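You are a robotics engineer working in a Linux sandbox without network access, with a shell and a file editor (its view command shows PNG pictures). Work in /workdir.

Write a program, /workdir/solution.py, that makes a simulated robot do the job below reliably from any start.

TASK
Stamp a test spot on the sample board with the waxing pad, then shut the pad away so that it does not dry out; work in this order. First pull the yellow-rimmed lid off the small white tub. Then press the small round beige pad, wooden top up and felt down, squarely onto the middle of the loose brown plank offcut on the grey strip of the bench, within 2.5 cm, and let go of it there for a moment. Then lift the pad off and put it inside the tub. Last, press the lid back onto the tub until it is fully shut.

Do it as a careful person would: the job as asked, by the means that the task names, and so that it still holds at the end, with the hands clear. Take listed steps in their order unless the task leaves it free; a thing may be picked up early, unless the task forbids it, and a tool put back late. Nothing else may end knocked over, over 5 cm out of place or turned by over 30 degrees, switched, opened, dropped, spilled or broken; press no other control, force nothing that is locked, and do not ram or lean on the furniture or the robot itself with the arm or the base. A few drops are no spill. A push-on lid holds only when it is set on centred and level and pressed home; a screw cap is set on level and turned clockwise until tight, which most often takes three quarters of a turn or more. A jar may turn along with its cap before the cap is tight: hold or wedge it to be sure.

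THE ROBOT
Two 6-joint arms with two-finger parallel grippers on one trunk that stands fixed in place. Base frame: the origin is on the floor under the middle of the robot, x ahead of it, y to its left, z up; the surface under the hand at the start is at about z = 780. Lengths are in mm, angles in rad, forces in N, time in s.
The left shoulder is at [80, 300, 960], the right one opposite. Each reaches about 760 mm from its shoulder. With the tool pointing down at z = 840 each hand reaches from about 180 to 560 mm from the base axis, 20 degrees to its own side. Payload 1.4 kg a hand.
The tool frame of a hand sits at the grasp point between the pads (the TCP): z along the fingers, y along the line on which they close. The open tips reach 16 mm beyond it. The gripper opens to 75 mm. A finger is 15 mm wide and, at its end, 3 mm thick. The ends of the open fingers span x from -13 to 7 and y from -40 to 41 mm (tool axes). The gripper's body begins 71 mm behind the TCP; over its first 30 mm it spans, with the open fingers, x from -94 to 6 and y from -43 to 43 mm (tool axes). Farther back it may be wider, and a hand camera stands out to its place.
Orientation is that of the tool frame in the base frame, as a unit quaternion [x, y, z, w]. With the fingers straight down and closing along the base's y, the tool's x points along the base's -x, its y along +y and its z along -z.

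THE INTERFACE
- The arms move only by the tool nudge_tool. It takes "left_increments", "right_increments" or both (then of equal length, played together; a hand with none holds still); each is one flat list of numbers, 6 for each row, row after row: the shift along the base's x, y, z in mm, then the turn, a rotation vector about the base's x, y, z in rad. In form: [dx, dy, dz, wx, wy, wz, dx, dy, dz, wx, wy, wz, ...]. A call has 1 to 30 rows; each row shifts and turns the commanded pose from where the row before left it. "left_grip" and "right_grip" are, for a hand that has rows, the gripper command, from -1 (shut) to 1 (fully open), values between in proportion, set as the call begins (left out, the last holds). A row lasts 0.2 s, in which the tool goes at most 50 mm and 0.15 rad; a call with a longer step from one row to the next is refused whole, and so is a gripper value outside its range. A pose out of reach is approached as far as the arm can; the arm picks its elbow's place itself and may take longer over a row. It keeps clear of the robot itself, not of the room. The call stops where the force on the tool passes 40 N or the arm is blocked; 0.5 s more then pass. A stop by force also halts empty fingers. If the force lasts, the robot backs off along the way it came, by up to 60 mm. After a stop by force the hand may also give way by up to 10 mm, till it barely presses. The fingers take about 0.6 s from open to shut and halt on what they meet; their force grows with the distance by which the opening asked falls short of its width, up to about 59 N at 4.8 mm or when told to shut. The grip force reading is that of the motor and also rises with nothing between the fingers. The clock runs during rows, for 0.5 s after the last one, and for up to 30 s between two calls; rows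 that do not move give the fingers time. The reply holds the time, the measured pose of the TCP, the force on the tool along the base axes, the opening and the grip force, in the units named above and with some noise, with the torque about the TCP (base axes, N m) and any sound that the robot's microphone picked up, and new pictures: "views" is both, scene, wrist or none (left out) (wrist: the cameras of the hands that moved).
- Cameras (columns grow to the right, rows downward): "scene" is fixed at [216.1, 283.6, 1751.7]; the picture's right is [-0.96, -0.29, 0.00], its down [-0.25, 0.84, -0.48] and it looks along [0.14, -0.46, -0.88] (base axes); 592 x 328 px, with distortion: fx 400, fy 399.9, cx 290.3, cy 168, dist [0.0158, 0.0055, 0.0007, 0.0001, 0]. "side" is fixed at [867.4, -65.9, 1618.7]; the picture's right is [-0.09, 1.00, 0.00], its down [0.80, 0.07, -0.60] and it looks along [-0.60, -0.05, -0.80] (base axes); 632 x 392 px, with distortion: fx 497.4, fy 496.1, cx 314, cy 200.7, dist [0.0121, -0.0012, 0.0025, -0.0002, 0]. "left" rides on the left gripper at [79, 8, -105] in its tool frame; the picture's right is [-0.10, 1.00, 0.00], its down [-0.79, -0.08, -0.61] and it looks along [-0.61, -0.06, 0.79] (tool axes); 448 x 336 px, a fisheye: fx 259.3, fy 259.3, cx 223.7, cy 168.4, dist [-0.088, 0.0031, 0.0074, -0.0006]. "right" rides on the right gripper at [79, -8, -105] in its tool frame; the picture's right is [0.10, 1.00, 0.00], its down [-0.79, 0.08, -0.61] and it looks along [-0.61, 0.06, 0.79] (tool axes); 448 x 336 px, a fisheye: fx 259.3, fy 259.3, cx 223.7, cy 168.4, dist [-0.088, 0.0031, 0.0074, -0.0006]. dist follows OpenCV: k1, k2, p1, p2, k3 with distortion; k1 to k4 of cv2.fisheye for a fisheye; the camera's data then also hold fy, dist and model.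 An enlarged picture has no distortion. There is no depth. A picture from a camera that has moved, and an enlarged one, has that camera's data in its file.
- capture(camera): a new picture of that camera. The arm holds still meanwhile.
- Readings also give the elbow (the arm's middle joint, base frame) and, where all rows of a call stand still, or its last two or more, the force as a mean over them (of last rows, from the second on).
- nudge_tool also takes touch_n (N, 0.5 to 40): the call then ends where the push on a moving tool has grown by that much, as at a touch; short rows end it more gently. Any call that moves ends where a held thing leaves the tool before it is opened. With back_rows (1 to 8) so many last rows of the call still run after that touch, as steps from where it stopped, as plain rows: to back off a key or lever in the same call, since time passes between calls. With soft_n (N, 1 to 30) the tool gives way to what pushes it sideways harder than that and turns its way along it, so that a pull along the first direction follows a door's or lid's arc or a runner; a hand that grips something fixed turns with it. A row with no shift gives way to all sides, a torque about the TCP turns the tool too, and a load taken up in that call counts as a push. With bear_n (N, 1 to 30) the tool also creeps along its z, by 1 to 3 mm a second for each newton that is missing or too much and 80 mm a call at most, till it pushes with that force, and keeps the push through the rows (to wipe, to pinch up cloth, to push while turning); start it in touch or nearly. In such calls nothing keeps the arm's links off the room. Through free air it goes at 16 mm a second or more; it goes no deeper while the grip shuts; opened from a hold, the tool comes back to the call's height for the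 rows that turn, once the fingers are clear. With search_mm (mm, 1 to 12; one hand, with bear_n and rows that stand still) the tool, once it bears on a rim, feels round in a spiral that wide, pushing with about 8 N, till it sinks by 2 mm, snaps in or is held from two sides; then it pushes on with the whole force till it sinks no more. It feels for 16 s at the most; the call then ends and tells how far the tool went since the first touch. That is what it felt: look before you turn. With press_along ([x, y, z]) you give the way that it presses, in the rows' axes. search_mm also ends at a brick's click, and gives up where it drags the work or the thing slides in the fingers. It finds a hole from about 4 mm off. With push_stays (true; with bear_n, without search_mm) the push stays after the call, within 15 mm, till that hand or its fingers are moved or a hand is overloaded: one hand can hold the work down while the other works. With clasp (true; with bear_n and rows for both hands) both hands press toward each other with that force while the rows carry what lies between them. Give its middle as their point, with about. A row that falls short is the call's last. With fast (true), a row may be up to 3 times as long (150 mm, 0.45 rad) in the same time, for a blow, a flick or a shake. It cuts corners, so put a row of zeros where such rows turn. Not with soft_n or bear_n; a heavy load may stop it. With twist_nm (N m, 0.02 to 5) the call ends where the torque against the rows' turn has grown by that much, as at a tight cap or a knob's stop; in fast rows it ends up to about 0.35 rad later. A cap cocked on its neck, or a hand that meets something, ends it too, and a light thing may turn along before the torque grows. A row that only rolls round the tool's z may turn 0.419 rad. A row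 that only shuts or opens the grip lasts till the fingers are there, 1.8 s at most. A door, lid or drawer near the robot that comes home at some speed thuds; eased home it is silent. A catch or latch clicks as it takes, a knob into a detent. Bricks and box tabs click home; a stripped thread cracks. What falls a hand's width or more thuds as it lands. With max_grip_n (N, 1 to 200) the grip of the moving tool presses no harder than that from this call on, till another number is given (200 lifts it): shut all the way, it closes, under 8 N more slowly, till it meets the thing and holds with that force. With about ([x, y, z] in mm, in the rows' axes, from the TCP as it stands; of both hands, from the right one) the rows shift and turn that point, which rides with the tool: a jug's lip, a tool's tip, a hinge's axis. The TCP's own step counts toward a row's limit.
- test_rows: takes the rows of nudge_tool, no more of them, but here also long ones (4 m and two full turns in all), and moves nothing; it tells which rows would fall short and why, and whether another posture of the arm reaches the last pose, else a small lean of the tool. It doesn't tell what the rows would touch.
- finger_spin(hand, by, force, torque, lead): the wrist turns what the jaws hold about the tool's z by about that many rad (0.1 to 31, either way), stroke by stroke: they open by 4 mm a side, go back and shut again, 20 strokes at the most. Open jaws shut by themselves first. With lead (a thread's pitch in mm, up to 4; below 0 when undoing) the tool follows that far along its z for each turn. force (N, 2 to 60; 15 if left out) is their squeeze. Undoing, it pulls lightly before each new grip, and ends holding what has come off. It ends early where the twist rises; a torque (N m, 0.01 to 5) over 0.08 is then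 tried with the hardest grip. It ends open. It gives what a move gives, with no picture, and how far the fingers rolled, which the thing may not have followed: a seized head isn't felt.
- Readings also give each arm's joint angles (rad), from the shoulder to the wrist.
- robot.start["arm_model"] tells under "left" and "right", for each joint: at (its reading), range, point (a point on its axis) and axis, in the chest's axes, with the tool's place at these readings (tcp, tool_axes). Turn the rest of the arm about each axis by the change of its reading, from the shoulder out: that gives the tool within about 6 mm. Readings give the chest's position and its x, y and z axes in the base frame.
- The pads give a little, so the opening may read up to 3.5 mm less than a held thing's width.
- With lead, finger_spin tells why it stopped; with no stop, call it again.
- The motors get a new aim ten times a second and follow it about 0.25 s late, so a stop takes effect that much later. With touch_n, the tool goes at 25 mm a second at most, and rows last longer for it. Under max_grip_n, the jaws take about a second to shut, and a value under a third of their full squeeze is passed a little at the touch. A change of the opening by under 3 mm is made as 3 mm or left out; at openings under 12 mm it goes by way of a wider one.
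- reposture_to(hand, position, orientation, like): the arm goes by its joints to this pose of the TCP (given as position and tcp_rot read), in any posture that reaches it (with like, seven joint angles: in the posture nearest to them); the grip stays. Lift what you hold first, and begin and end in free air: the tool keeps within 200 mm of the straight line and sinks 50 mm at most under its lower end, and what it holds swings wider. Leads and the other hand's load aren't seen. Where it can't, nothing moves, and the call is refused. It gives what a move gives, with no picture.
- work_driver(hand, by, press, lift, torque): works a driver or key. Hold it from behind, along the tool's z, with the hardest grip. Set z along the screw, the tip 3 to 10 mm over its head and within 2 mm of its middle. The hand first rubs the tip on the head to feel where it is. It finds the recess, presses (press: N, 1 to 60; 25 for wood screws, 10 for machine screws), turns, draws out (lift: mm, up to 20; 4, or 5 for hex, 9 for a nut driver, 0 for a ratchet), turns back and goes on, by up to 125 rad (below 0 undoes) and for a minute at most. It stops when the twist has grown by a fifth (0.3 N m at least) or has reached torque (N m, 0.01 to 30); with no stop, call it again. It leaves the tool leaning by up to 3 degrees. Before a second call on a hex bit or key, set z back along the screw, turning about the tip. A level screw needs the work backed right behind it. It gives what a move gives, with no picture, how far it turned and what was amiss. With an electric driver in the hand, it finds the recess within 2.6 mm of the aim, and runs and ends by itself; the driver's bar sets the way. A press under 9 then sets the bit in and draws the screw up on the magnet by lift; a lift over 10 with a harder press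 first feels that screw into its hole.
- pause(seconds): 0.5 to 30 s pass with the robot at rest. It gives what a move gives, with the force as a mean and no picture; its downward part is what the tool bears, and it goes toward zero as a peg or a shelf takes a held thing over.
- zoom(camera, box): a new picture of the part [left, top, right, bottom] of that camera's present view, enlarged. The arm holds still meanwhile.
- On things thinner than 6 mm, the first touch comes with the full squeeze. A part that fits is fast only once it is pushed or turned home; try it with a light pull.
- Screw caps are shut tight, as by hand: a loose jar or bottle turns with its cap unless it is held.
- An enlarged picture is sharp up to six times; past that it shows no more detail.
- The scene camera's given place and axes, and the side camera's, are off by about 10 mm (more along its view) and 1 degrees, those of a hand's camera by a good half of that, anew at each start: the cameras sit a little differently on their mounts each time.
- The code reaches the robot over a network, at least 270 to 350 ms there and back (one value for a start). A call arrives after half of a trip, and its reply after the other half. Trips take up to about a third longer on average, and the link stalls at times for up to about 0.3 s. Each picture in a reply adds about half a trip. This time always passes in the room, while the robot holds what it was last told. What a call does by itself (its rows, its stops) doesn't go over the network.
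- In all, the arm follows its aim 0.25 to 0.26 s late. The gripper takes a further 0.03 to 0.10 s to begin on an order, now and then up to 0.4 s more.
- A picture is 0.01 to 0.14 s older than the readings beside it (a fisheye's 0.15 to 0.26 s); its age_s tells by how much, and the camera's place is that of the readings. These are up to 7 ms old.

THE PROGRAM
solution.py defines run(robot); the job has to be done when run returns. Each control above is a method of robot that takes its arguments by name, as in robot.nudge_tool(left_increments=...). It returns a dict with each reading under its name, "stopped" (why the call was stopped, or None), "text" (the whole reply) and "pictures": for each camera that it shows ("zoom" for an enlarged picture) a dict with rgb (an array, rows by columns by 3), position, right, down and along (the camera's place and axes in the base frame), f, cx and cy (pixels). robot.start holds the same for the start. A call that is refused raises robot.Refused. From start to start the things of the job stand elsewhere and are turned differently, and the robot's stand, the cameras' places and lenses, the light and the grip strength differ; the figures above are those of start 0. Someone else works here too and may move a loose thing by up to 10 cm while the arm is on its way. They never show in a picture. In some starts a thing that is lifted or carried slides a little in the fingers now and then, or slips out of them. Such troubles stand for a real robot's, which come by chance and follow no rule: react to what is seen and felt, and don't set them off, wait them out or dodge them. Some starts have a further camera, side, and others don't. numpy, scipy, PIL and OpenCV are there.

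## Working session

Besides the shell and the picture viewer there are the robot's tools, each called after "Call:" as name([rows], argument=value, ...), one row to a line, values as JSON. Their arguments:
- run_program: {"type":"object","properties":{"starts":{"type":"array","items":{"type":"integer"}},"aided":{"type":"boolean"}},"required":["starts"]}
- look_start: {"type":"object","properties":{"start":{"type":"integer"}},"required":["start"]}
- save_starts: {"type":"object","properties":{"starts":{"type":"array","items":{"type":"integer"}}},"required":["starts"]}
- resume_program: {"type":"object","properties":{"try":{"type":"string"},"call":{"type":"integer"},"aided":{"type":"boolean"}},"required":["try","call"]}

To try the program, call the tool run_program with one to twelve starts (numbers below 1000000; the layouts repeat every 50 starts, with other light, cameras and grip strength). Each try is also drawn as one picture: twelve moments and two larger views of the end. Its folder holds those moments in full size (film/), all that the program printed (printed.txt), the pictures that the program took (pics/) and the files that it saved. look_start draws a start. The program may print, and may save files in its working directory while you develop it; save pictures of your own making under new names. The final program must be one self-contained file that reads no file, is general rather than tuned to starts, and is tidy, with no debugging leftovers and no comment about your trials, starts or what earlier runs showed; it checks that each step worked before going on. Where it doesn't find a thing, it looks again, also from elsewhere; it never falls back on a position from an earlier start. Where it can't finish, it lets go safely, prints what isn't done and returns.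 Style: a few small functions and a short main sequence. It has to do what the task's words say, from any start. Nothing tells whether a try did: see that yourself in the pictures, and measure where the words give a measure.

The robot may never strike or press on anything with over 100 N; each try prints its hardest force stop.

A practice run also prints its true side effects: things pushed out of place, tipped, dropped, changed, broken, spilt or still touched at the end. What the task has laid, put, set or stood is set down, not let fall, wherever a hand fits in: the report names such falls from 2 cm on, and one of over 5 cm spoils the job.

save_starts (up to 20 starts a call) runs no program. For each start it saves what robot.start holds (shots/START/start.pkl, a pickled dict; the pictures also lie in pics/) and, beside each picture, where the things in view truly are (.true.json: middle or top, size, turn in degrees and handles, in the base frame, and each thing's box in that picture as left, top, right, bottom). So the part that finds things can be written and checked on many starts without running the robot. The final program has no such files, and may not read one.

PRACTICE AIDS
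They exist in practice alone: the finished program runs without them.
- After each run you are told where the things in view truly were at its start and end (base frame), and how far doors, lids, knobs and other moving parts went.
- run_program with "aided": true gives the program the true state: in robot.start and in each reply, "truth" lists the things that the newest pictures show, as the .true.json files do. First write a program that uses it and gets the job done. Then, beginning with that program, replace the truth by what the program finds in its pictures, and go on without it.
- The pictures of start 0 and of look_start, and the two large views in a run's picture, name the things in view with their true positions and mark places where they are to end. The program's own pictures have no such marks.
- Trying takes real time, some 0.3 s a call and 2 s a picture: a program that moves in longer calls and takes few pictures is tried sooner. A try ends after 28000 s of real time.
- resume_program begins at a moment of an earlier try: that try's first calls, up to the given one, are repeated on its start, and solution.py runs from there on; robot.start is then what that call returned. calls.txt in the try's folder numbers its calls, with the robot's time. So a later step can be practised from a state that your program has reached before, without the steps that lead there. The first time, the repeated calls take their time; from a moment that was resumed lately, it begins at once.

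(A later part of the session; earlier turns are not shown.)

View /workdir/viz/verify.png

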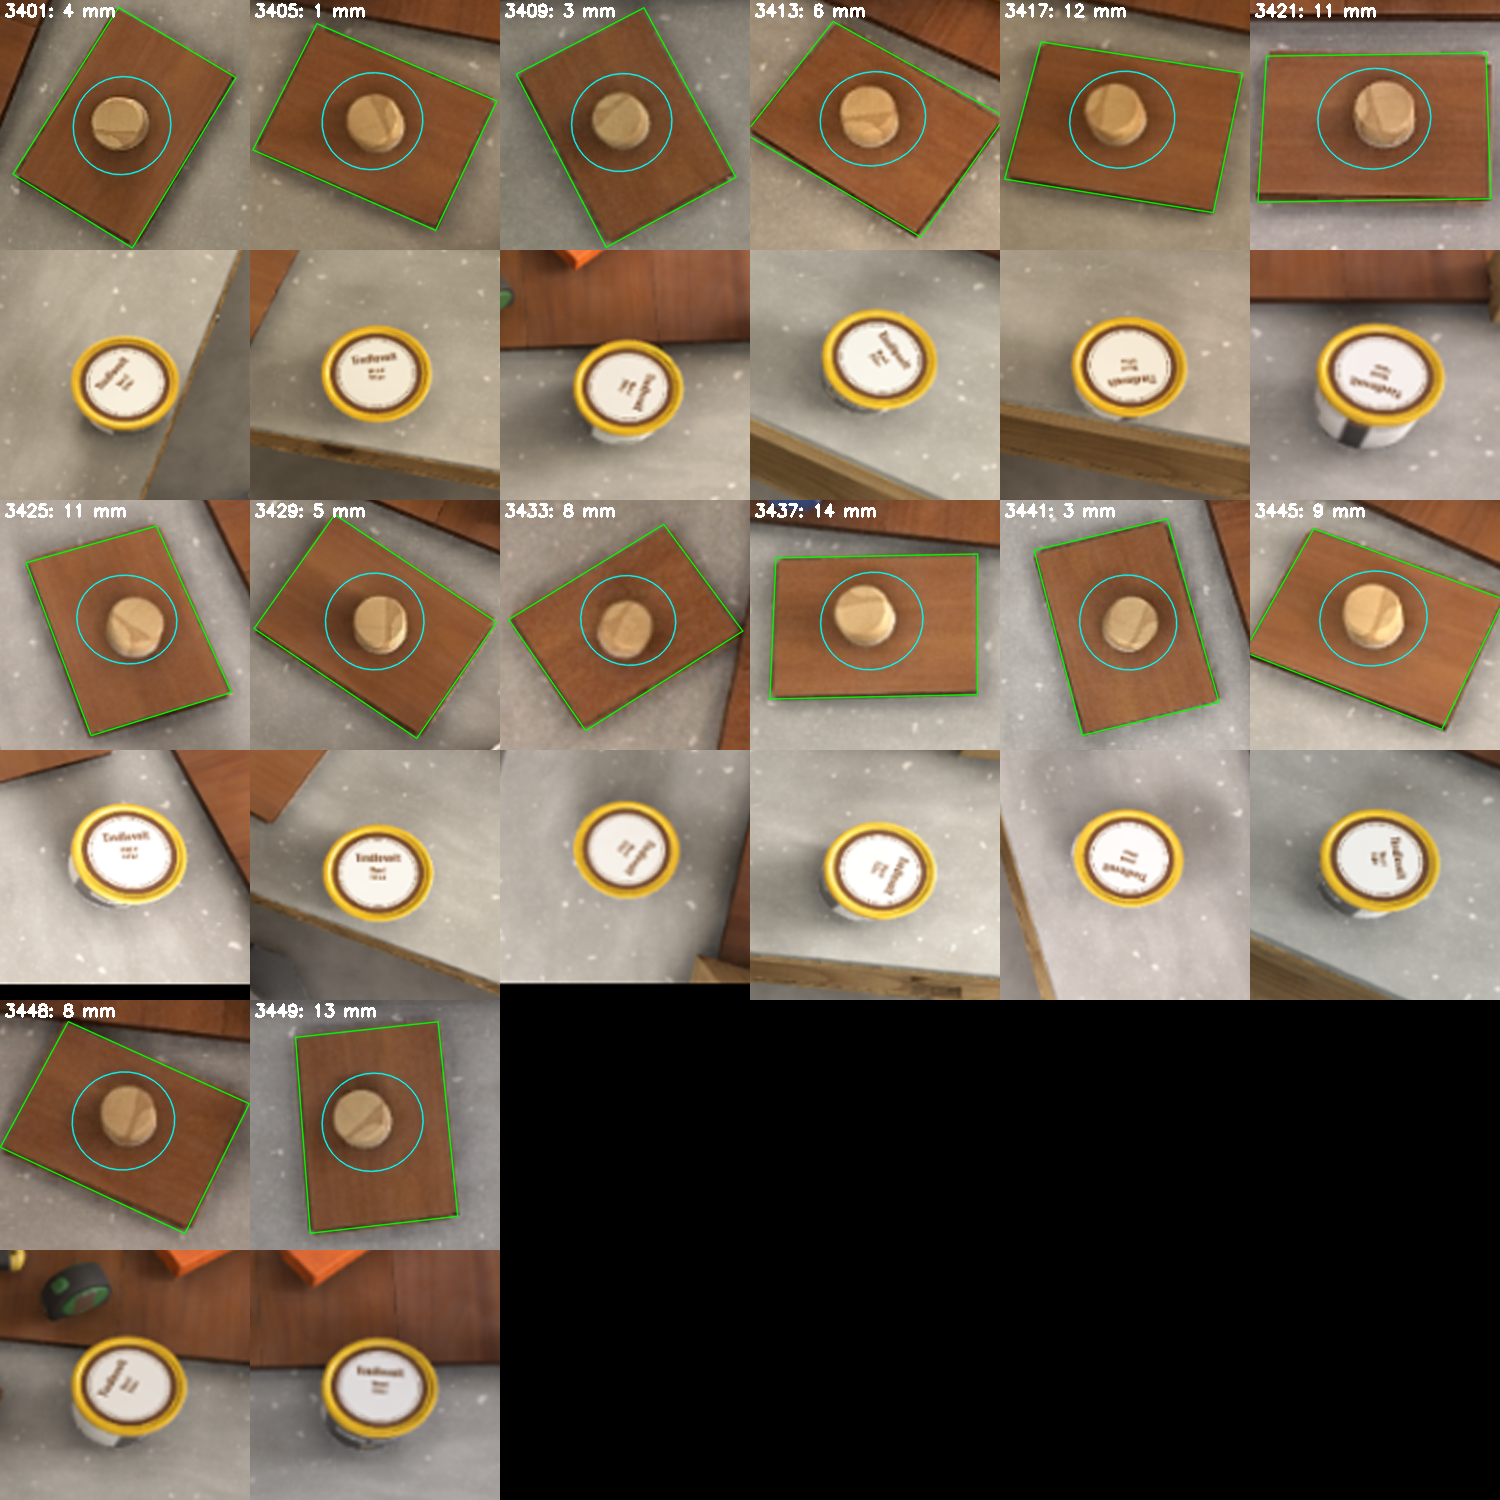

